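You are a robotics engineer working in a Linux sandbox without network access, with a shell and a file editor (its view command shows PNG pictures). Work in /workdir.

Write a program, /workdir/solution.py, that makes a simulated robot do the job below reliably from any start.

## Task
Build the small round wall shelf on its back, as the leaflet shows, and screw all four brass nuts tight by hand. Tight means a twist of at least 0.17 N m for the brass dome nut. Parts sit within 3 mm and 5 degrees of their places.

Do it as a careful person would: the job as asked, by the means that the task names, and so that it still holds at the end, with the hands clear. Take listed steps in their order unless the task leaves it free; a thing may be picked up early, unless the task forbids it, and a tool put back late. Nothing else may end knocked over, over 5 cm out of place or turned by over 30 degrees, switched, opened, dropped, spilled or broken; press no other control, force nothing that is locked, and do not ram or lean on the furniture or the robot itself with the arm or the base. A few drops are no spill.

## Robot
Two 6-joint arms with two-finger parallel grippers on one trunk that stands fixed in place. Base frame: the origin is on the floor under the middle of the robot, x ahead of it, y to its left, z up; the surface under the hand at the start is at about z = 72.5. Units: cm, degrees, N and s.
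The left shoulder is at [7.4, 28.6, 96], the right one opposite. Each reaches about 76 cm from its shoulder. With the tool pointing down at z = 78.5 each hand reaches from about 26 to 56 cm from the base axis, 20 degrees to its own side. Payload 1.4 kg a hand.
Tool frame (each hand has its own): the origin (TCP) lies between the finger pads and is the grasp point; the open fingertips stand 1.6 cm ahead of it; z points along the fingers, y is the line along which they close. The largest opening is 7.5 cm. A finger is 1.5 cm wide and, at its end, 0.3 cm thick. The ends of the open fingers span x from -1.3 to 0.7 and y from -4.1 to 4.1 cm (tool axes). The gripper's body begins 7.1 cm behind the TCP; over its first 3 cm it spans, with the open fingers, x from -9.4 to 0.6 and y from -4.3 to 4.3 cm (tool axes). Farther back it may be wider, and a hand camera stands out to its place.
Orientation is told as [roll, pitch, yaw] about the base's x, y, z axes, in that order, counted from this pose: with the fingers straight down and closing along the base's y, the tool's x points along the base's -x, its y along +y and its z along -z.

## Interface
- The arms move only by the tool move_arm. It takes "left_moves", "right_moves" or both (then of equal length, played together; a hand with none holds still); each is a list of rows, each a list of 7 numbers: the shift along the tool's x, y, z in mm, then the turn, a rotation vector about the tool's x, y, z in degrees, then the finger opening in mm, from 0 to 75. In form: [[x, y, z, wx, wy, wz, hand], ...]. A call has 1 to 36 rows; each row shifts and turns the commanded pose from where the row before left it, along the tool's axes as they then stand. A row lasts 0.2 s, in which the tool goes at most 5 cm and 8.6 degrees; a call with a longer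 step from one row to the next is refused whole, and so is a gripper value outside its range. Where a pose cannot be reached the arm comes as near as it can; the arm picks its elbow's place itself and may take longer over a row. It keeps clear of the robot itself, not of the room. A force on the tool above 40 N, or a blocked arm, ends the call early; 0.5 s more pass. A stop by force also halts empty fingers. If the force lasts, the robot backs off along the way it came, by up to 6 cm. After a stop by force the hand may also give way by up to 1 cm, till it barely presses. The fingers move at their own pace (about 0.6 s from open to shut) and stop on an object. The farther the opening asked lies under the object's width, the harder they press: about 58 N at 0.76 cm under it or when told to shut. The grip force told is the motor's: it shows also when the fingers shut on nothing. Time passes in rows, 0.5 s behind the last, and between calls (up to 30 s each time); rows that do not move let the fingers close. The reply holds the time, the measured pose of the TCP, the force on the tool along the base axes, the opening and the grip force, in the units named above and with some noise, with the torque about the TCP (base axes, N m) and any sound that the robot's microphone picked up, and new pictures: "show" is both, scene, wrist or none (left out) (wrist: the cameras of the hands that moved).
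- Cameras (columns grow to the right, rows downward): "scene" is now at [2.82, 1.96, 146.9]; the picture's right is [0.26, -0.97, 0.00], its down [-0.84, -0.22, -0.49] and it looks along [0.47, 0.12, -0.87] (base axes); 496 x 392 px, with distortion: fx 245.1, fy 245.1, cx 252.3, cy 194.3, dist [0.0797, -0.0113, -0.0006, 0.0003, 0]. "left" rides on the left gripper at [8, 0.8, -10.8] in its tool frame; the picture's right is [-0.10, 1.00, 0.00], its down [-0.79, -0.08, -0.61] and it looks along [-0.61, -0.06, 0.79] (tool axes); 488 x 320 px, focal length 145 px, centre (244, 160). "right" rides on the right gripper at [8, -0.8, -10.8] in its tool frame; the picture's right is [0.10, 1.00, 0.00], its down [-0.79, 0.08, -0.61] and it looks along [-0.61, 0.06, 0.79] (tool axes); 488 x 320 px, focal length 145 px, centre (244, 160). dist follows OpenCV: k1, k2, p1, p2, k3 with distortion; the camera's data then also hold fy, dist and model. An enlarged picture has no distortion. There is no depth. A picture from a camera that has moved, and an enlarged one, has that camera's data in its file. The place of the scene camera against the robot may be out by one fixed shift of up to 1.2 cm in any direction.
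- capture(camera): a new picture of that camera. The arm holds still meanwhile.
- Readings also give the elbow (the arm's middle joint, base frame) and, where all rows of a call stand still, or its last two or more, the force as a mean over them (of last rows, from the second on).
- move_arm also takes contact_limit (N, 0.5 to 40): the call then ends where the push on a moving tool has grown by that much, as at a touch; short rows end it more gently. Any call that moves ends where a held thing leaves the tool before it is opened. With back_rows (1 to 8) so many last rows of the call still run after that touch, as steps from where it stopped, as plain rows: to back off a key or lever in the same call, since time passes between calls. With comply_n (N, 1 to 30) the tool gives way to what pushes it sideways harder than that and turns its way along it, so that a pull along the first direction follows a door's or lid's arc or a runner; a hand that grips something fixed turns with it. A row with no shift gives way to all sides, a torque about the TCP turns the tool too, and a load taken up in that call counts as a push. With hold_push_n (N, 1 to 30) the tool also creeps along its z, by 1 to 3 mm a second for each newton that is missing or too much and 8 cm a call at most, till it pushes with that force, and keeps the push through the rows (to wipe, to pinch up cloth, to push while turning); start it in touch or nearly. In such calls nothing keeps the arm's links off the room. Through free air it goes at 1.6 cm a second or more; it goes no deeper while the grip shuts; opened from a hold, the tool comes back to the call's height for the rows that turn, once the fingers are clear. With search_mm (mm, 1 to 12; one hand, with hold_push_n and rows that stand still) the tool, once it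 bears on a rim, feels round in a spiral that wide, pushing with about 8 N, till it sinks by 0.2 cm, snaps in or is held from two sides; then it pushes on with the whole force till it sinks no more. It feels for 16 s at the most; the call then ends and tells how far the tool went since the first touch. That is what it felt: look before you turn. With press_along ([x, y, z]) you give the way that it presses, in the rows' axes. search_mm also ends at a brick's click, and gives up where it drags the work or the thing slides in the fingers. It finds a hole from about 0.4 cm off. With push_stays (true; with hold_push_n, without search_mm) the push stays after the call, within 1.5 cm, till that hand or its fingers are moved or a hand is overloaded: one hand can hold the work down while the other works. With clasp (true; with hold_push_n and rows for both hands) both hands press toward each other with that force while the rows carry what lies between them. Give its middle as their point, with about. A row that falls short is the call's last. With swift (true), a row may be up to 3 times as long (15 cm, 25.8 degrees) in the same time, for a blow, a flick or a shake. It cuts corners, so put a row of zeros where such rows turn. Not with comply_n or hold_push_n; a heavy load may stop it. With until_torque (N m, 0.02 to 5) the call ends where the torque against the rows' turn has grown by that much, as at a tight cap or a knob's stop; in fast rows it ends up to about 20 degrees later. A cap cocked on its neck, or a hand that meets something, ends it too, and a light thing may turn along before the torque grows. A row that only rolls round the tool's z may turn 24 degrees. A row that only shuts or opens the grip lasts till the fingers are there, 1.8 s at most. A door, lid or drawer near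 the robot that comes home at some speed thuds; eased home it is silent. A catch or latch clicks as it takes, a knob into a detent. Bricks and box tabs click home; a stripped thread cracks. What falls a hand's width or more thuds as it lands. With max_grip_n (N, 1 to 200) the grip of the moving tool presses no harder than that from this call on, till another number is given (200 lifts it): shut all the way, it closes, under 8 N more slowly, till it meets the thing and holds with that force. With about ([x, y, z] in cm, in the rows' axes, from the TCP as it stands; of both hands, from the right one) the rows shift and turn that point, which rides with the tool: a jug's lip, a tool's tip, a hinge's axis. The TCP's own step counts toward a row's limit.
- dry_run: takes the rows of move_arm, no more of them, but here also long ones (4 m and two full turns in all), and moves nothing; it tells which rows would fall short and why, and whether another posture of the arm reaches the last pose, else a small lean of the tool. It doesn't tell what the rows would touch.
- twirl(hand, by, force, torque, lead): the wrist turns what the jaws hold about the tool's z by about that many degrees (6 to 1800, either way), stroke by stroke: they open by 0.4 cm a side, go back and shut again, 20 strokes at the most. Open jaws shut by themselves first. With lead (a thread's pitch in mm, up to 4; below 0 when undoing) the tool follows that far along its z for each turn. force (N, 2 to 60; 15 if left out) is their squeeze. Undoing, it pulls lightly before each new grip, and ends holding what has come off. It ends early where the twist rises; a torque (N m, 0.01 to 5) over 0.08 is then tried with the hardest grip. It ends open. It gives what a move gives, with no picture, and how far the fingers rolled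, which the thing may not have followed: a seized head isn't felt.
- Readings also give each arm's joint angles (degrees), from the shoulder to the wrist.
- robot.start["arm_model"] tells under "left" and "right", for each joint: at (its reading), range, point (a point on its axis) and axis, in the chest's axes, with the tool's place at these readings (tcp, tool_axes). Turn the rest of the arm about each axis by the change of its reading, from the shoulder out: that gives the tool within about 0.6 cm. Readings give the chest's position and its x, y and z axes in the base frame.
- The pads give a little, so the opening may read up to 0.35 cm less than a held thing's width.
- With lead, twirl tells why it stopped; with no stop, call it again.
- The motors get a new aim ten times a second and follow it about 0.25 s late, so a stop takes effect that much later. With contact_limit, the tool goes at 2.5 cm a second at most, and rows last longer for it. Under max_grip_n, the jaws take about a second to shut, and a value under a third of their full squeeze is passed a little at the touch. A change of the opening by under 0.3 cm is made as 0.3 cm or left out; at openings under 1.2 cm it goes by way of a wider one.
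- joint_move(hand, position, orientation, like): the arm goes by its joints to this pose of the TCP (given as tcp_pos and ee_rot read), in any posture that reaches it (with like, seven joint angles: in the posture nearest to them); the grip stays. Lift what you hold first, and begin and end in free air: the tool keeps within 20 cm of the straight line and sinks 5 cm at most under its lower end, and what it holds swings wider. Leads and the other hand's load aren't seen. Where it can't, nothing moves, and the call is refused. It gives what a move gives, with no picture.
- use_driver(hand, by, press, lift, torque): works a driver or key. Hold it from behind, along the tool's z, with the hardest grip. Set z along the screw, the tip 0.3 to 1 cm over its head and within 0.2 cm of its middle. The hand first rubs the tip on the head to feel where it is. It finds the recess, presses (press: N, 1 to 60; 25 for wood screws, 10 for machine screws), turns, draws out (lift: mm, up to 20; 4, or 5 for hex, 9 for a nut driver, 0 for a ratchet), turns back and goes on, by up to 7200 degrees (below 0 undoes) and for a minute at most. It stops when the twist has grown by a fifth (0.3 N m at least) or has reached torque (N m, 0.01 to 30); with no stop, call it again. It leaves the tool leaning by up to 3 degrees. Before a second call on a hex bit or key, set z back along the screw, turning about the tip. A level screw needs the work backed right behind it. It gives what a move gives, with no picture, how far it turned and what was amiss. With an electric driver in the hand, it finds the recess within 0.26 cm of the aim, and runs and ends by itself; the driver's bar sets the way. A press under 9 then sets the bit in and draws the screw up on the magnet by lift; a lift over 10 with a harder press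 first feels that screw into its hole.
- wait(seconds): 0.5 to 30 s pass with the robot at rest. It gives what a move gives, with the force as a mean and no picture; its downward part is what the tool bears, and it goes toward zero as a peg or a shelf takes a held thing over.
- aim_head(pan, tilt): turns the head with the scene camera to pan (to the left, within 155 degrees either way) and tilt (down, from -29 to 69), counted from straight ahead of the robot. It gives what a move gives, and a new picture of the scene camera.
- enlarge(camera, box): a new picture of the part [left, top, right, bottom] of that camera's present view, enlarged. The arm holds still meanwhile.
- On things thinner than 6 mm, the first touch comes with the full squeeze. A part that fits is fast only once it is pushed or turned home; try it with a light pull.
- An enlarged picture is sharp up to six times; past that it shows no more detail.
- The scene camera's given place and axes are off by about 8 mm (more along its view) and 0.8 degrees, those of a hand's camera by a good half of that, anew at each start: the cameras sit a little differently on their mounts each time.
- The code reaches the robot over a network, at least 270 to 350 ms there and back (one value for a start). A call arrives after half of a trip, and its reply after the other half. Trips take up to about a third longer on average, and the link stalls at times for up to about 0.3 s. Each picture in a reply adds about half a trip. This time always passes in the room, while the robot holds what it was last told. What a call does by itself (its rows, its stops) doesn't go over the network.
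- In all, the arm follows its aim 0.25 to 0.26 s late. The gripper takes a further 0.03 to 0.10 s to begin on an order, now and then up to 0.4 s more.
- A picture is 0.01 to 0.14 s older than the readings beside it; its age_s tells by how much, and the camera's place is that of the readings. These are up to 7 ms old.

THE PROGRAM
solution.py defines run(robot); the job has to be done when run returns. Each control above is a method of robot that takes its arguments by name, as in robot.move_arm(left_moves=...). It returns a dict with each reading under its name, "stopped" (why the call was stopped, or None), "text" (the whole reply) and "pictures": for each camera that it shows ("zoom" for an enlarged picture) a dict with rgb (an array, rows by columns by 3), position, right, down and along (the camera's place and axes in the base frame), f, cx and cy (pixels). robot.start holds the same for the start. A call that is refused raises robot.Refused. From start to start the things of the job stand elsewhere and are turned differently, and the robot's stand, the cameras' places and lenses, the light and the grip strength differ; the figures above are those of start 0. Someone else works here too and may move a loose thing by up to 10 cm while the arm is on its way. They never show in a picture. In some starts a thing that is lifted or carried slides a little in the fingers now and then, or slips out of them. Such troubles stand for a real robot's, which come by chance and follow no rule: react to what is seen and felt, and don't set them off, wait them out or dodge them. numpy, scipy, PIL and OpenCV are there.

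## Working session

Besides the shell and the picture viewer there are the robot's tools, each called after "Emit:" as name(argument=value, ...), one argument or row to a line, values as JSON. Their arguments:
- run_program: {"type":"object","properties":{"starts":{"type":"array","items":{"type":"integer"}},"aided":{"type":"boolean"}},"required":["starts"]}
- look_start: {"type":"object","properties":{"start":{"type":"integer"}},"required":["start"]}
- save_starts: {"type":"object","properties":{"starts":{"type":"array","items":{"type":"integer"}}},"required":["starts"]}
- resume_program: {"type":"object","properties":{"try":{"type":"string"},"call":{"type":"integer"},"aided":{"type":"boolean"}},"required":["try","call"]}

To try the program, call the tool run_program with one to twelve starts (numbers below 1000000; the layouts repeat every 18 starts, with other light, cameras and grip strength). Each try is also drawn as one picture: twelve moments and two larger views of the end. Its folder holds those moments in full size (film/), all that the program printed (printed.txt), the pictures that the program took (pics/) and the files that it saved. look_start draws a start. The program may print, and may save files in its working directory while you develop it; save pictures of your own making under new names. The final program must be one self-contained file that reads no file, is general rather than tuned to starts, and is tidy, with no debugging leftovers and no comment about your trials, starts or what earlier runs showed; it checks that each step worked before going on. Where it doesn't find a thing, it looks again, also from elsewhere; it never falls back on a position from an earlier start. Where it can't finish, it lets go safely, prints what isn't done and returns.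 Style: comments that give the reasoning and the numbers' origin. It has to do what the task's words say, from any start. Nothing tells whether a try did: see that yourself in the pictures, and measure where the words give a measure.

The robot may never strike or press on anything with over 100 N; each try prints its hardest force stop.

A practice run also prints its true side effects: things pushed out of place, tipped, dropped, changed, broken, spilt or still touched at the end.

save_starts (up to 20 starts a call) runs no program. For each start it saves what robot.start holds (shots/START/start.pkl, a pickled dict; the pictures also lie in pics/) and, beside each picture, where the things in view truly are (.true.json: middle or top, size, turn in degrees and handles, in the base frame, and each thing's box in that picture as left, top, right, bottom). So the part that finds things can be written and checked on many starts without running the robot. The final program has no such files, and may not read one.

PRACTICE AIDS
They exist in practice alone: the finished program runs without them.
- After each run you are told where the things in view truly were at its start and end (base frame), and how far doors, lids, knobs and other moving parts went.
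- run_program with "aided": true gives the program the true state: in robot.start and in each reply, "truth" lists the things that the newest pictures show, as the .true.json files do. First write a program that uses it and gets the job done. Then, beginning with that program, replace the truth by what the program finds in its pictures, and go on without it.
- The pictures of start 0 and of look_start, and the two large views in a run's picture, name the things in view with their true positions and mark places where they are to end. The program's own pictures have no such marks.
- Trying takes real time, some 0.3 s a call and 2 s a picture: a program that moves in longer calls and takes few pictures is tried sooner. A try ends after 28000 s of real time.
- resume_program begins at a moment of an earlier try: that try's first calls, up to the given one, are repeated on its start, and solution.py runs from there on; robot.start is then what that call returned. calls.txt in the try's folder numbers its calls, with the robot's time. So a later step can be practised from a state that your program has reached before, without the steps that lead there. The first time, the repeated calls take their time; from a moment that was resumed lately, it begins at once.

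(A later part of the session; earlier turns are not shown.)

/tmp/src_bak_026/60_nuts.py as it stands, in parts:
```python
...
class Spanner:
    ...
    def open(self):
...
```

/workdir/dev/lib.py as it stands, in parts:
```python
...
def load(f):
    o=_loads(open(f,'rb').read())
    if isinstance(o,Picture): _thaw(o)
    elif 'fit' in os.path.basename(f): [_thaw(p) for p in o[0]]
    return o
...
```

Emit:
run_program(
  starts=[95,90,108,109,110,111,112,113,114,115,116,117],
)

```text
start 95: the program ran to its end; ended at 2850 s after 1408 calls; force stops 0; side effects: none; picture: runs/034_start95/film.png
truly, at the start (base frame, cm): front hoop middle [40.5, 43.0, 75.6], turned -90.0 degrees; long drilled plank middle [40.5, -18.5, 78.4], turned 180.0 degrees; short drilled plank middle [40.5, -12.0, 78.4], turned 180.0 degrees; white spacer middle [38.5, -21.8, 73.9], turned 164.0 degrees; white spacer middle [55.2, -25.6, 73.9], turned 83.0 degrees; white spacer middle [34.9, -22.2, 73.9], turned 129.0 degrees; white spacer middle [32.6, -31.4, 73.9], turned 113.0 degrees; brass dome nut middle [26.4, -24.4, 74.2], turned 126.0 degrees; brass dome nut middle [38.9, -26.5, 74.2], turned 107.0 degrees; brass dome nut middle [44.0, -30.5, 74.2], turned 90.0 degrees; brass dome nut middle [51.0, -30.5, 74.2], turned 90.0 degrees; back hoop middle [40.5, 9.0, 80.2], turned -90.0 degrees; hoop shelf job board middle [40.5, 13.0, 74.0], turned -90.0 degrees; orange t-shirt middle [71.8, 2.4, 75.7], its own corners (two of the hem, then the upper outer ends) [[63.9, 2.0, 72.6], [71.1, 2.8, 72.6], [76.7, -7.4, 72.6], [66.3, 10.1, 72.6]], the middle of its top edge [80.2, 0.2, 73.0], 21% lying open
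truly, at the end (base frame, cm): front hoop middle [40.4, 8.9, 85.7], turned -85.0 degrees; long drilled plank middle [45.4, 9.2, 79.3], turned -85.0 degrees; short drilled plank middle [33.5, 8.3, 79.3], turned -85.0 degrees; white spacer middle [46.3, -1.9, 84.8], turned 116.0 degrees; white spacer middle [34.2, -1.1, 84.8], turned -108.0 degrees; white spacer middle [44.5, 20.5, 84.8], turned -121.0 degrees; brass dome nut middle [44.6, 20.4, 87.0], turned -100.0 degrees; brass dome nut middle [34.2, -1.0, 87.0], turned -164.0 degrees; brass dome nut middle [32.7, 17.7, 87.0], turned -86.0 degrees; brass dome nut middle [46.3, -1.9, 87.0], turned -174.0 degrees
the front hoop: the two hoops are not where they were
The shelf is built and its four nuts are tight.

start 90: the program ran to its end; ended at 2706 s after 1330 calls; force stops 0; side effects: none; picture: runs/034_start90/film.png
truly, at the start (base frame, cm): front hoop middle [45.5, 43.0, 75.6], turned -90.0 degrees; long drilled plank middle [45.5, -18.5, 78.4], turned 180.0 degrees; short drilled plank middle [45.5, -12.0, 78.4], turned 180.0 degrees; white spacer middle [32.6, -21.6, 73.9], turned 126.0 degrees; white spacer middle [55.9, -26.4, 73.9], turned 21.0 degrees; white spacer middle [61.1, -24.9, 73.9], turned -155.0 degrees; brass dome nut middle [37.8, -23.6, 74.2], turned 25.0 degrees; brass dome nut middle [42.0, -30.5, 74.2], turned 90.0 degrees; brass dome nut middle [49.0, -30.5, 74.2], turned 90.0 degrees; brass dome nut middle [56.0, -30.5, 74.2], turned 90.0 degrees; back hoop middle [45.5, 9.0, 80.2], turned -90.0 degrees; hoop shelf job board middle [45.5, 13.0, 74.0], turned -90.0 degrees
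truly, at the end (base frame, cm): front hoop middle [45.1, 9.0, 85.7], turned -90.0 degrees; long drilled plank middle [50.2, 9.0, 79.3], turned -90.0 degrees; short drilled plank middle [38.1, 9.0, 79.3], turned -90.0 degrees; white spacer middle [50.2, 20.2, 84.8], turned 177.0 degrees; white spacer middle [50.2, -2.2, 84.8], turned 51.0 degrees; white spacer middle [38.1, -0.3, 84.8], turned 48.0 degrees; brass dome nut middle [38.1, -0.3, 87.0], turned 133.0 degrees; brass dome nut middle [50.1, 20.2, 87.0], turned -123.0 degrees; brass dome nut middle [38.1, 18.5, 87.0], turned -129.0 degrees; brass dome nut middle [50.1, -2.2, 87.0], turned 169.0 degrees
The shelf is built and its four nuts are tight.

start 108: the program ran to its end; ended at 2897 s after 1362 calls; force stops 0; side effects: none; picture: runs/034_start108/film.png
truly, at the start (base frame, cm): front hoop middle [45.5, 43.0, 75.6], turned -90.0 degrees; long drilled plank middle [45.5, -18.5, 78.4], turned 180.0 degrees; short drilled plank middle [45.5, -12.0, 78.4], turned 180.0 degrees; white spacer middle [32.6, -21.6, 73.9], turned 126.0 degrees; brass dome nut middle [37.8, -23.6, 74.2], turned 25.0 degrees; brass dome nut middle [42.0, -30.5, 74.2], turned 90.0 degrees; brass dome nut middle [49.0, -30.5, 74.2], turned 90.0 degrees; brass dome nut middle [56.0, -30.5, 74.2], turned 90.0 degrees; back hoop middle [45.5, 9.0, 80.2], turned -90.0 degrees; hoop shelf job board middle [45.5, 13.0, 74.0], turned -90.0 degrees
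truly, at the end (base frame, cm): front hoop middle [45.4, 9.0, 85.7], turned -90.0 degrees; long drilled plank middle [50.5, 8.9, 79.3], turned -90.0 degrees; short drilled plank middle [38.4, 9.0, 79.3], turned -90.0 degrees; white spacer middle [50.5, 20.2, 84.8], turned 178.0 degrees; white spacer middle [38.5, -0.4, 84.8], turned 61.0 degrees; white spacer middle [50.5, -2.2, 84.8], turned -126.0 degrees; brass dome nut middle [38.5, -0.4, 87.0], turned 144.0 degrees; brass dome nut middle [50.4, 20.2, 87.0], turned -126.0 degrees; brass dome nut middle [38.4, 18.4, 87.0], turned -127.0 degrees; brass dome nut middle [50.5, -2.2, 87.0], turned 169.0 degrees
The shelf is built and its four nuts are tight.

start 109: the program ran to its end; ended at 3187 s after 1510 calls; force stops 0; side effects: none; picture: runs/034_start109/film.png
truly, at the start (base frame, cm): front hoop middle [50.5, 38.0, 75.6], turned -90.0 degrees; long drilled plank middle [50.5, -23.5, 78.4], turned 180.0 degrees; short drilled plank middle [50.5, -17.0, 78.4], turned 180.0 degrees; white spacer middle [34.3, -35.4, 73.9], turned 166.0 degrees; white spacer middle [39.9, -27.5, 73.9], turned -7.0 degrees; white spacer middle [43.2, -29.9, 73.9], turned -178.0 degrees; brass dome nut middle [41.4, -33.5, 74.2], turned -86.0 degrees; brass dome nut middle [49.7, -35.2, 74.2], turned -176.0 degrees; brass dome nut middle [54.0, -35.5, 74.2], turned 90.0 degrees; brass dome nut middle [60.7, -33.7, 74.2], turned 61.0 degrees; back hoop middle [50.5, 4.0, 80.2], turned -90.0 degrees; hoop shelf job board middle [50.5, 8.0, 74.0], turned -90.0 degrees
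truly, at the end (base frame, cm): front hoop middle [50.4, 4.0, 85.7], turned -90.0 degrees; long drilled plank middle [55.4, 3.9, 79.3], turned -90.0 degrees; short drilled plank middle [43.4, 4.0, 79.3], turned -90.0 degrees; white spacer middle [55.5, 15.3, 84.8], turned -122.0 degrees; white spacer middle [43.5, 13.4, 84.8], turned 26.0 degrees; white spacer middle [43.3, -5.4, 84.8], turned 20.0 degrees; white spacer middle [55.4, -7.2, 84.8], turned -153.0 degrees; brass dome nut middle [43.4, -5.3, 87.0], turned 30.0 degrees; brass dome nut middle [43.4, 13.5, 87.0], turned -37.0 degrees; brass dome nut middle [55.4, 15.2, 87.0], turned -153.0 degrees; brass dome nut middle [55.4, -7.2, 87.0], turned 135.0 degrees
The shelf is built and its four nuts are tight.

start 110: the program ran to its end; ended at 3183 s after 1518 calls; force stops 0; side effects: none; picture: runs/034_start110/film.png
truly, at the start (base frame, cm): front hoop middle [50.5, 38.0, 75.6], turned -90.0 degrees; long drilled plank middle [50.5, -23.5, 78.4], turned 180.0 degrees; short drilled plank middle [50.5, -17.0, 78.4], turned 180.0 degrees; white spacer middle [31.9, -25.1, 73.2], turned -87.0 degrees; brass dome nut middle [40.0, -35.5, 74.2], turned 90.0 degrees; brass dome nut middle [47.0, -35.5, 74.2], turned 90.0 degrees; brass dome nut middle [54.0, -35.5, 74.2], turned 90.0 degrees; brass dome nut middle [58.7, -34.7, 74.2], turned -133.0 degrees; back hoop middle [50.5, 4.0, 80.2], turned -90.0 degrees; hoop shelf job board middle [50.5, 8.0, 74.0], turned -90.0 degrees
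truly, at the end (base frame, cm): front hoop middle [50.3, 4.0, 85.7], turned -92.0 degrees; long drilled plank middle [55.3, 3.9, 79.3], turned -92.0 degrees; short drilled plank middle [43.3, 4.3, 79.3], turned -92.0 degrees; white spacer middle [54.9, -7.3, 84.8], turned 146.0 degrees; white spacer middle [43.6, 13.7, 84.8], turned 45.0 degrees; white spacer middle [43.0, -5.1, 84.8], turned 159.0 degrees; white spacer middle [55.7, 15.0, 84.8], turned 152.0 degrees; brass dome nut middle [43.0, -5.2, 87.0], turned -147.0 degrees; brass dome nut middle [55.6, 15.1, 87.0], turned 162.0 degrees; brass dome nut middle [54.9, -7.3, 87.0], turned 158.0 degrees; brass dome nut middle [43.6, 13.6, 87.0], turned 7.0 degrees
the far left nut: a part slipped out of the fingers
The shelf is built and its four nuts are tight.

start 111: the program ran to its end; ended at 2853 s after 1353 calls; force stops 0; side effects: none; picture: runs/034_start111/film.png
truly, at the start (base frame, cm): front hoop middle [40.5, 38.0, 75.6], turned -90.0 degrees; long drilled plank middle [40.5, -23.5, 78.4], turned -180.0 degrees; short drilled plank middle [40.5, -17.0, 78.4], turned -180.0 degrees; white spacer middle [26.1, -36.5, 73.9], turned 71.0 degrees; white spacer middle [22.6, -31.2, 73.2], turned 93.0 degrees; white spacer middle [34.7, -28.8, 73.9], turned 112.0 degrees; brass dome nut middle [30.0, -35.5, 74.2], turned 90.0 degrees; brass dome nut middle [36.3, -33.5, 74.2], turned 148.0 degrees; brass dome nut middle [44.0, -35.5, 74.2], turned 90.0 degrees; brass dome nut middle [51.0, -35.5, 74.2], turned 90.0 degrees; back hoop middle [40.5, 4.0, 80.2], turned -90.0 degrees; hoop shelf job board middle [40.5, 8.0, 74.0], turned -90.0 degrees
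truly, at the end (base frame, cm): front hoop middle [40.4, 4.1, 85.7], turned -88.0 degrees; long drilled plank middle [45.4, 4.2, 79.3], turned -89.0 degrees; short drilled plank middle [33.5, 4.0, 79.3], turned -89.0 degrees; white spacer middle [45.7, -6.9, 84.8], turned -10.0 degrees; white spacer middle [45.2, 15.4, 84.8], turned 111.0 degrees; white spacer middle [33.3, 13.4, 84.8], turned 80.0 degrees; white spacer middle [33.7, -5.4, 84.8], turned 155.0 degrees; brass dome nut middle [45.2, 15.4, 87.0], turned -67.0 degrees; brass dome nut middle [33.6, -5.4, 87.0], turned -83.0 degrees; brass dome nut middle [33.2, 13.4, 87.0], turned -150.0 degrees; brass dome nut middle [45.7, -7.0, 87.0], turned -153.0 degrees
The shelf is built and its four nuts are tight.

start 112: the program ran to its end; ended at 2820 s after 1325 calls; force stops 0; side effects: none; picture: runs/034_start112/film.png
truly, at the start (base frame, cm): front hoop middle [35.5, 43.0, 75.6], turned -90.0 degrees; long drilled plank middle [35.5, -18.5, 78.4], turned 180.0 degrees; short drilled plank middle [35.5, -12.0, 78.4], turned 180.0 degrees; white spacer middle [28.9, -24.6, 73.9], turned 67.0 degrees; white spacer middle [25.2, -23.3, 73.9], turned 180.0 degrees; white spacer middle [36.0, -25.3, 73.9], turned 101.0 degrees; white spacer middle [35.1, -21.6, 73.9], turned -82.0 degrees; brass dome nut middle [21.0, -25.2, 74.2], turned -130.0 degrees; brass dome nut middle [27.8, -31.3, 74.2], turned 164.0 degrees; brass dome nut middle [39.0, -30.5, 74.2], turned 90.0 degrees; brass dome nut middle [46.0, -30.5, 74.2], turned 90.0 degrees; back hoop middle [35.5, 9.0, 80.2], turned -90.0 degrees; hoop shelf job board middle [35.5, 13.0, 74.0], turned -90.0 degrees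; checked duster middle [66.5, -22.7, 74.6], its own corners [[64.1, -24.3, 72.6], [69.2, -14.0, 72.6], [69.1, -18.6, 76.9], [57.9, -33.7, 72.6]], 21% lying open; orange t-shirt middle [66.8, 2.4, 75.7], its own corners (two of the hem, then the upper outer ends) [[58.9, 2.0, 72.6], [66.1, 2.8, 72.6], [71.7, -7.4, 72.6], [61.3, 10.1, 72.6]], the middle of its top edge [75.2, 0.2, 73.0], 21% lying open
truly, at the end (base frame, cm): front hoop middle [35.4, 9.0, 85.7], turned -89.0 degrees; long drilled plank middle [40.4, 9.0, 79.3], turned -89.0 degrees; short drilled plank middle [28.5, 9.0, 79.3], turned -89.0 degrees; white spacer middle [40.5, -2.1, 84.8], turned 134.0 degrees; white spacer middle [28.5, -0.4, 84.8], turned -46.0 degrees; brass dome nut middle [40.3, 20.3, 87.0], turned -98.0 degrees; brass dome nut middle [28.3, 18.4, 87.0], turned 167.0 degrees; brass dome nut middle [28.5, -0.4, 87.0], turned -145.0 degrees; brass dome nut middle [40.5, -2.1, 87.0], turned -169.0 degrees
The shelf is built and its four nuts are tight.

start 113: the program ran to its end; ended at 2903 s after 1426 calls; force stops 0; side effects: none; picture: runs/034_start113/film.png
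truly, at the start (base frame, cm): front hoop middle [40.5, 43.0, 75.6], turned -90.0 degrees; long drilled plank middle [40.5, -18.5, 78.4], turned -180.0 degrees; short drilled plank middle [40.5, -12.0, 78.4], turned -180.0 degrees; white spacer middle [38.5, -21.8, 73.9], turned 164.0 degrees; white spacer middle [34.9, -22.2, 73.9], turned 129.0 degrees; white spacer middle [32.6, -31.4, 73.9], turned 114.0 degrees; brass dome nut middle [26.4, -24.4, 74.2], turned 126.0 degrees; brass dome nut middle [38.9, -26.5, 74.2], turned 107.0 degrees; brass dome nut middle [44.0, -30.5, 74.2], turned 90.0 degrees; brass dome nut middle [51.0, -30.5, 74.2], turned 90.0 degrees; back hoop middle [40.5, 9.0, 80.2], turned -90.0 degrees; hoop shelf job board middle [40.5, 13.0, 74.0], turned -90.0 degrees; orange t-shirt middle [71.8, 2.5, 75.7], its own corners (two of the hem, then the upper outer ends) [[63.9, 2.0, 72.6], [71.1, 2.9, 72.6], [76.7, -7.4, 72.6], [66.3, 10.1, 72.6]], the middle of its top edge [80.2, 0.2, 73.0], 21% lying open
truly, at the end (base frame, cm): front hoop middle [40.3, 9.3, 85.7], turned -88.0 degrees; long drilled plank middle [45.2, 9.4, 79.3], turned -88.0 degrees; short drilled plank middle [33.3, 9.0, 79.3], turned -88.0 degrees; white spacer middle [33.6, -0.4, 84.8], turned -158.0 degrees; white spacer middle [45.7, -1.8, 84.8], turned 112.0 degrees; white spacer middle [44.9, 20.6, 84.8], turned -155.0 degrees; brass dome nut middle [44.9, 20.6, 87.0], turned -96.0 degrees; brass dome nut middle [45.7, -1.7, 87.0], turned -148.0 degrees; brass dome nut middle [33.6, -0.4, 87.0], turned -160.0 degrees; brass dome nut middle [33.0, 18.4, 87.0], turned -103.0 degrees
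The shelf is built and its four nuts are tight.

start 114: the program ran to its end; ended at 2955 s after 1482 calls; force stops 0; side effects: none; picture: runs/034_start114/film.png
truly, at the start (base frame, cm): front hoop middle [50.5, 43.0, 75.6], turned -90.0 degrees; long drilled plank middle [50.5, -18.5, 78.4], turned 180.0 degrees; short drilled plank middle [50.5, -12.0, 78.4], turned 180.0 degrees; white spacer middle [32.3, -19.4, 73.0], turned -117.0 degrees; white spacer middle [39.7, -21.5, 73.9], turned 92.0 degrees; brass dome nut middle [34.0, -29.2, 74.2], turned 14.0 degrees; brass dome nut middle [47.2, -25.4, 74.2], turned 84.0 degrees; brass dome nut middle [54.0, -30.5, 74.2], turned 90.0 degrees; brass dome nut middle [61.0, -30.5, 74.2], turned 90.0 degrees; back hoop middle [50.5, 9.0, 80.2], turned -90.0 degrees; hoop shelf job board middle [50.5, 13.0, 74.0], turned -90.0 degrees
truly, at the end (base frame, cm): front hoop middle [50.7, 8.9, 85.7], turned -89.0 degrees; long drilled plank middle [55.6, 8.9, 79.3], turned -90.0 degrees; short drilled plank middle [43.7, 8.9, 79.3], turned -90.0 degrees; white spacer middle [55.5, 20.2, 84.8], turned -69.0 degrees; white spacer middle [43.8, -0.5, 84.8], turned 116.0 degrees; white spacer middle [55.8, -2.2, 84.8], turned 113.0 degrees; brass dome nut middle [55.5, 20.2, 87.0], turned 134.0 degrees; brass dome nut middle [43.8, -0.5, 87.0], turned 175.0 degrees; brass dome nut middle [43.6, 18.3, 87.0], turned -132.0 degrees; brass dome nut middle [55.8, -2.2, 87.0], turned 150.0 degrees
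The shelf is built and its four nuts are tight.

start 115: the program ran to its end; ended at 3017 s after 1379 calls; force stops 0; side effects: none; picture: runs/034_start115/film.png
truly, at the start (base frame, cm): front hoop middle [35.5, 43.0, 75.6], turned -90.0 degrees; long drilled plank middle [35.5, -18.5, 78.4], turned 180.0 degrees; short drilled plank middle [35.5, -12.0, 78.4], turned 180.0 degrees; white spacer middle [39.7, -24.0, 73.9], turned 57.0 degrees; white spacer middle [28.9, -25.3, 73.9], turned -64.0 degrees; white spacer middle [35.8, -24.5, 73.9], turned 85.0 degrees; brass dome nut middle [20.6, -28.4, 74.2], turned 166.0 degrees; brass dome nut middle [30.3, -29.4, 74.2], turned 110.0 degrees; brass dome nut middle [39.0, -30.5, 74.2], turned 90.0 degrees; brass dome nut middle [46.0, -30.5, 74.2], turned 90.0 degrees; back hoop middle [35.5, 9.0, 80.2], turned -90.0 degrees; hoop shelf job board middle [35.5, 13.0, 74.0], turned -90.0 degrees; checked duster middle [66.5, -22.7, 74.6], its own corners [[64.1, -24.3, 72.6], [69.2, -14.0, 72.6], [69.1, -18.6, 76.9], [57.9, -33.7, 72.6]], 21% lying open; orange t-shirt middle [66.8, 2.4, 75.7], its own corners (two of the hem, then the upper outer ends) [[58.9, 2.0, 72.6], [66.1, 2.8, 72.6], [71.7, -7.4, 72.6], [61.3, 10.1, 72.6]], the middle of its top edge [75.2, 0.2, 73.0], 21% lying open
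truly, at the end (base frame, cm): front hoop middle [35.0, 9.0, 85.7], turned -87.0 degrees; long drilled plank middle [39.9, 9.1, 79.3], turned -88.0 degrees; short drilled plank middle [28.0, 8.7, 79.3], turned -88.0 degrees; white spacer middle [28.3, -0.6, 84.8], turned 101.0 degrees; white spacer middle [40.4, -1.9, 84.8], turned 115.0 degrees; brass dome nut middle [39.5, 20.4, 87.0], turned -68.0 degrees; brass dome nut middle [27.6, 18.1, 87.0], turned -51.0 degrees; brass dome nut middle [40.4, -2.0, 87.0], turned -153.0 degrees; brass dome nut middle [28.3, -0.7, 87.0], turned -141.0 degrees
The shelf is built and its four nuts are tight.

start 116: the program ran to its end; ended at 2807 s after 1357 calls; force stops 0; side effects: none; picture: runs/034_start116/film.png
truly, at the start (base frame, cm): front hoop middle [40.5, 38.0, 75.6], turned -90.0 degrees; long drilled plank middle [40.5, -23.5, 78.4], turned 180.0 degrees; short drilled plank middle [40.5, -17.0, 78.4], turned 180.0 degrees; white spacer middle [56.5, -32.3, 73.9], turned -106.0 degrees; white spacer middle [50.7, -26.5, 73.9], turned 70.0 degrees; white spacer middle [46.8, -27.3, 73.9], turned -30.0 degrees; white spacer middle [40.4, -32.0, 73.9], turned -41.0 degrees; brass dome nut middle [25.6, -28.6, 74.2], turned 115.0 degrees; brass dome nut middle [35.8, -33.9, 74.2], turned -166.0 degrees; brass dome nut middle [44.0, -35.5, 74.2], turned 90.0 degrees; brass dome nut middle [49.7, -35.6, 74.2], turned 67.0 degrees; back hoop middle [40.5, 4.0, 80.2], turned -90.0 degrees; hoop shelf job board middle [40.5, 8.0, 74.0], turned -90.0 degrees; checked duster middle [71.5, -27.7, 74.6], its own corners [[69.1, -29.3, 72.6], [74.2, -19.0, 72.6], [74.1, -23.6, 76.9],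 [62.9, -38.7, 72.6]], 21% lying open
truly, at the end (base frame, cm): front hoop middle [40.2, 3.9, 85.7], turned -93.0 degrees; long drilled plank middle [45.3, 3.6, 79.3], turned -93.0 degrees; short drilled plank middle [33.3, 4.2, 79.3], turned -93.0 degrees; white spacer middle [44.7, -7.5, 84.8], turned -86.0 degrees; white spacer middle [32.8, -5.1, 84.8], turned 30.0 degrees; brass dome nut middle [45.8, 14.9, 87.0], turned -169.0 degrees; brass dome nut middle [32.8, -5.1, 87.0], turned -41.0 degrees; brass dome nut middle [33.7, 13.6, 87.0], turned -157.0 degrees; brass dome nut middle [44.7, -7.5, 87.0], turned 173.0 degrees
The shelf is built and its four nuts are tight.

start 117: the program ran to its end; ended at 2887 s after 1313 calls; force stops 0; side effects: none; picture: runs/034_start117/film.png
truly, at the start (base frame, cm): front hoop middle [45.5, 38.0, 75.6], turned -90.0 degrees; long drilled plank middle [45.5, -23.5, 78.4], turned 180.0 degrees; short drilled plank middle [45.5, -17.0, 78.4], turned 180.0 degrees; white spacer middle [46.1, -30.6, 73.9], turned -178.0 degrees; white spacer middle [53.9, -26.9, 73.9], turned 95.0 degrees; white spacer middle [40.5, -30.0, 73.9], turned 38.0 degrees; brass dome nut middle [33.9, -28.9, 74.2], turned -109.0 degrees; brass dome nut middle [38.7, -35.9, 74.2], turned -58.0 degrees; brass dome nut middle [49.0, -35.5, 74.2], turned 90.0 degrees; brass dome nut middle [56.0, -35.5, 74.2], turned 90.0 degrees; back hoop middle [45.5, 4.0, 80.2], turned -90.0 degrees; hoop shelf job board middle [45.5, 8.0, 74.0], turned -90.0 degrees
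truly, at the end (base frame, cm): front hoop middle [45.4, 4.0, 85.7], turned -91.0 degrees; long drilled plank middle [50.4, 3.8, 79.3], turned -91.0 degrees; short drilled plank middle [38.4, 4.2, 79.3], turned -91.0 degrees; white spacer middle [50.2, -7.3, 84.8], turned -149.0 degrees; white spacer middle [38.2, -5.3, 84.8], turned 119.0 degrees; brass dome nut middle [50.6, 15.1, 87.0], turned 42.0 degrees; brass dome nut middle [38.6, 13.5, 87.0], turned 102.0 degrees; brass dome nut middle [38.2, -5.3, 87.0], turned -135.0 degrees; brass dome nut middle [50.2, -7.3, 87.0], turned 168.0 degrees
The shelf is built and its four nuts are tight.
```

```bash
cd /workdir; cmp solution.py dev/final_034.py && echo same; ls runs/034_start112 runs/034_start112/film; ls runs/034_start112/pics | wc -l; tail -25 runs/034_start112/calls.txt | cut -c1-330; df -h /workdir | tail -1
```

```text
same
runs/034_start112:
calls.txt
film
film.png
pics
printed.txt
solution.py

runs/034_start112/film:
00_0s.png
01_79s.png
02_132s.png
03_273s.png
04_430s.png
05_738s.png
06_914s.png
07_1261s.png
08_1564s.png
09_2152s.png
10_2522s.png
11_2820s.png
1082
1301 2769.3 s move_arm
1302 2769.5 s enlarge
1303 2769.9 s enlarge
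1304 2770.4 s enlarge
1305 2785.9 s move_arm
1306 2786.9 s joint_move
1307 2792.7 s move_arm
1308 2793.0 s enlarge
1309 2793.4 s enlarge
1310 2793.8 s enlarge
1311 2797.0 s move_arm
1312 2799.6 s move_arm
1313 2799.9 s enlarge
1314 2800.3 s enlarge
1315 2800.8 s enlarge
1316 2803.1 s move_arm
1317 2805.0 s move_arm
1318 2806.4 s move_arm
1319 2808.6 s move_arm
1320 2810.6 s move_arm
1321 2810.8 s enlarge
1322 2811.2 s enlarge
1323 2811.7 s enlarge
1324 2818.5 s move_arm
1325 2819.5 s joint_move
/dev/vda        252G   25G   57G  31% /
```

View /workdir/runs/034_start112/film.png

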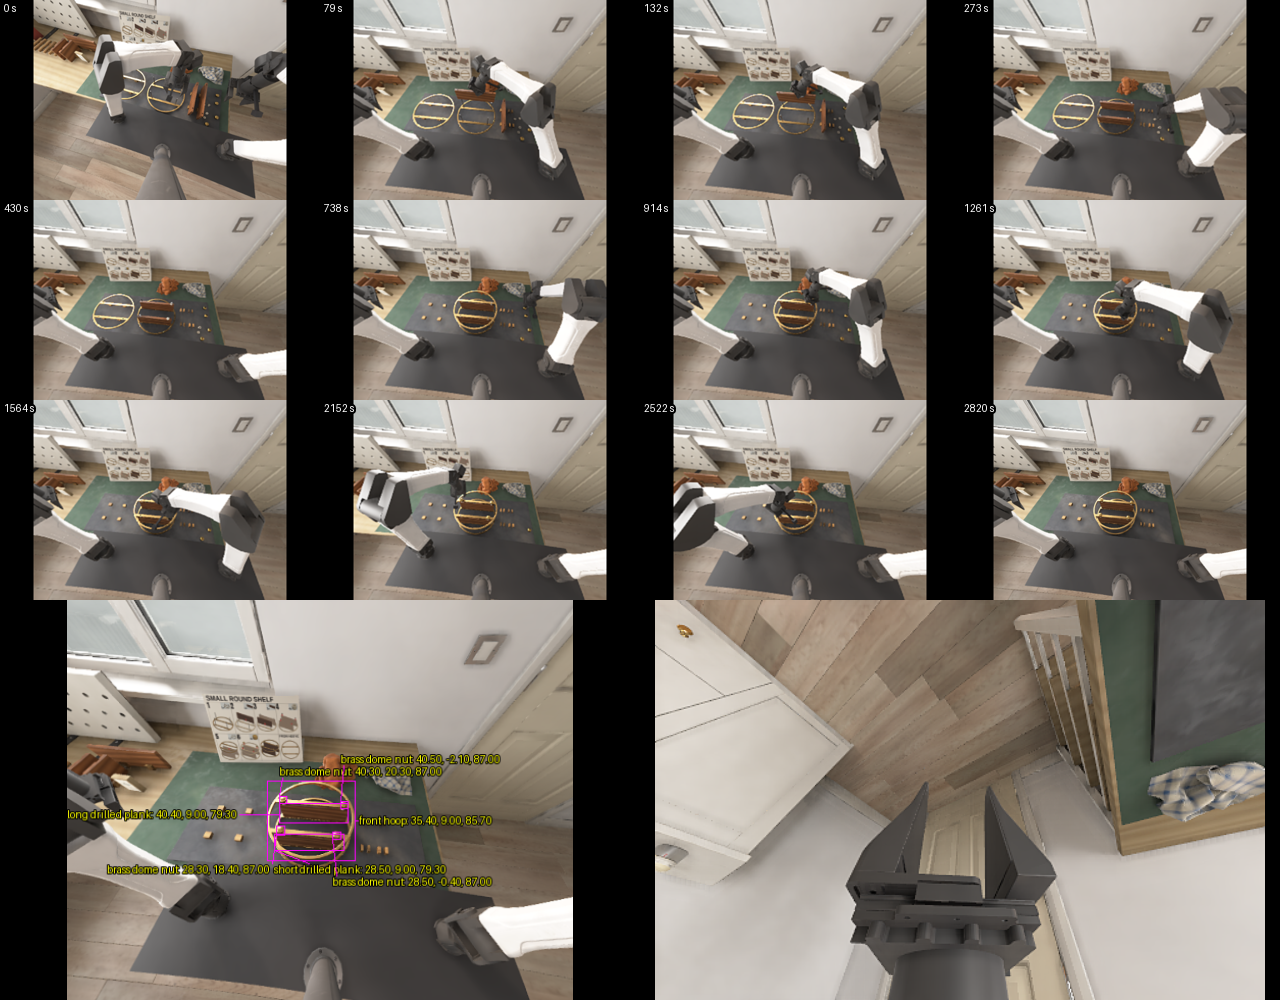

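```bash
cd /workdir; ls runs/034_start112/pics | sed -n '100,108p'; f=$(ls runs/034_start112/pics/*.json | sed -n 50p); cat $f; echo; for s in 95 90 108 109 110 111 112 113 114 115 116 117; do echo $s $(ls runs/034_start$s/pics | wc -l) $(tail -1 runs/034_start$s/printed.txt); done; ls runs/034_start112/pics | tail -4
```

```text
1013_zoom.png
1022_zoom.json
1022_zoom.png
1023_zoom.json
1023_zoom.png
1024_zoom.json
1024_zoom.png
1033_zoom.json
1033_zoom.png
{"position": [36.66, 9.39, 96.23], "right": [-0.9263, 0.3688, 0.0769], "down": [0.2572, 0.4697, 0.8445], "along": [0.2754, 0.8021, -0.53], "f": 144.6, "cx": 244.0, "cy": 160.0, "age_s": 0.037}
95 1144 The shelf is built and its four nuts are tight.
90 1068 The shelf is built and its four nuts are tight.
108 1066 The shelf is built and its four nuts are tight.
109 1142 The shelf is built and its four nuts are tight.
110 1148 The shelf is built and its four nuts are tight.
111 1088 The shelf is built and its four nuts are tight.
112 1082 The shelf is built and its four nuts are tight.
113 1148 The shelf is built and its four nuts are tight.
114 1172 The shelf is built and its four nuts are tight.
115 1132 The shelf is built and its four nuts are tight.
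116 1110 The shelf is built and its four nuts are tight.
117 1062 The shelf is built and its four nuts are tight.
992_zoom.json
992_zoom.png
993_zoom.json
993_zoom.png
```

```bash
cd /workdir; cat > dev/sp_check.py <<'E'
import sys,glob,json,os,cv2,numpy as np
run=sys.argv[1]; starts=sys.argv[2:]
tiles=[]
for s in starts:
    P=[]
    for f in glob.glob(f'runs/{run}_start{s}/pics/*_zoom.json'):
        d=json.load(open(f)); n=int(os.path.basename(f).split('_')[0])
        if d['position'][2]>135:
            p,a=np.array(d['position']),np.array(d['along'])
            P.append((n,f,d,p+a*(76-p[2])/a[2]))
    P.sort(key=lambda x:x[0])
    # looks at the front hoop where it lies at the start (y > 30), after the survey
    runs=[i for i in range(8,len(P)-3) if all(P[i-k][3][1]>28 for k in range(4)) and P[i+1][3][1]<28 and P[i][0]>250]
    i=runs[0]+1
    im=cv2.imread(P[i][1][:-4]+'png'); cv2.putText(im,f'{s} #{P[i][0]}',(5,20),0,0.7,(0,255,255),2); tiles.append(im)
while len(tiles)%4: tiles.append(tiles[0]*0)
cv2.imwrite('dev/m.png',np.vstack([np.hstack(tiles[k:k+4]) for k in range(0,len(tiles),4)]))
E
python3 dev/sp_check.py 034 95 90 108 109 110 111 112 113 114 115 116 117
```

```text
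Traceback (most recent call last):
  File "/workdir/dev/sp_check.py", line 14, in <module>
    i=runs[0]+1
      ~~~~^^^
IndexError: list index out of range
```

View /workdir/dev/m.png

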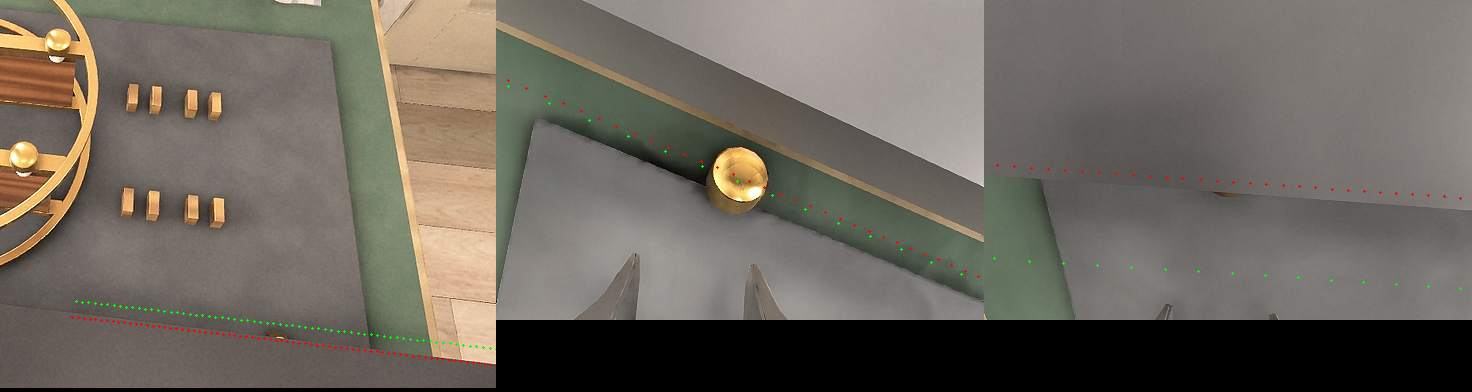

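```bash
cd /workdir; python3 - <<'E'
import glob,json,os,numpy as np
P=[]
for f in glob.glob('runs/034_start95/pics/*_zoom.json'):
    d=json.load(open(f)); n=int(os.path.basename(f).split('_')[0])
    if d['position'][2]>135:
        p,a=np.array(d['position']),np.array(d['along']); P.append((n,d['f'],d['cx'],d['cy'],(p+a*(76-p[2])/a[2]).round()))
for p in sorted(P,key=lambda x:x[0])[:6]: print(p)
E
```

```text
(17, 214.2, 251.8, 192.1, array([52.,  6., 76.]))
(18, 824.9, 314.0, 97.7, array([52.,  6., 76.]))
(19, 778.1, 656.2, 140.8, array([52.,  6., 76.]))
(20, 749.7, -7.9, 81.4, array([52.,  6., 76.]))
(36, 898.4, -41.7, 80.3, array([52.,  6., 76.]))
(39, 898.4, -41.7, 80.3, array([52.,  6., 76.]))
```

```bash
cd /workdir; sed -i "s|p,a=np.array(d\['position'\]),np.array(d\['along'\])|p=np.array(d['position']); a=np.array(d['along'])+np.array(d['right'])*(248-d['cx'])/d['f']+np.array(d['down'])*(196-d['cy'])/d['f']|" dev/sp_check.py; rm dev/m.png; python3 dev/sp_check.py 034 95 90 108 109 110 111 112 113 114 115 116 117 && echo ok
```

```text
ok
```

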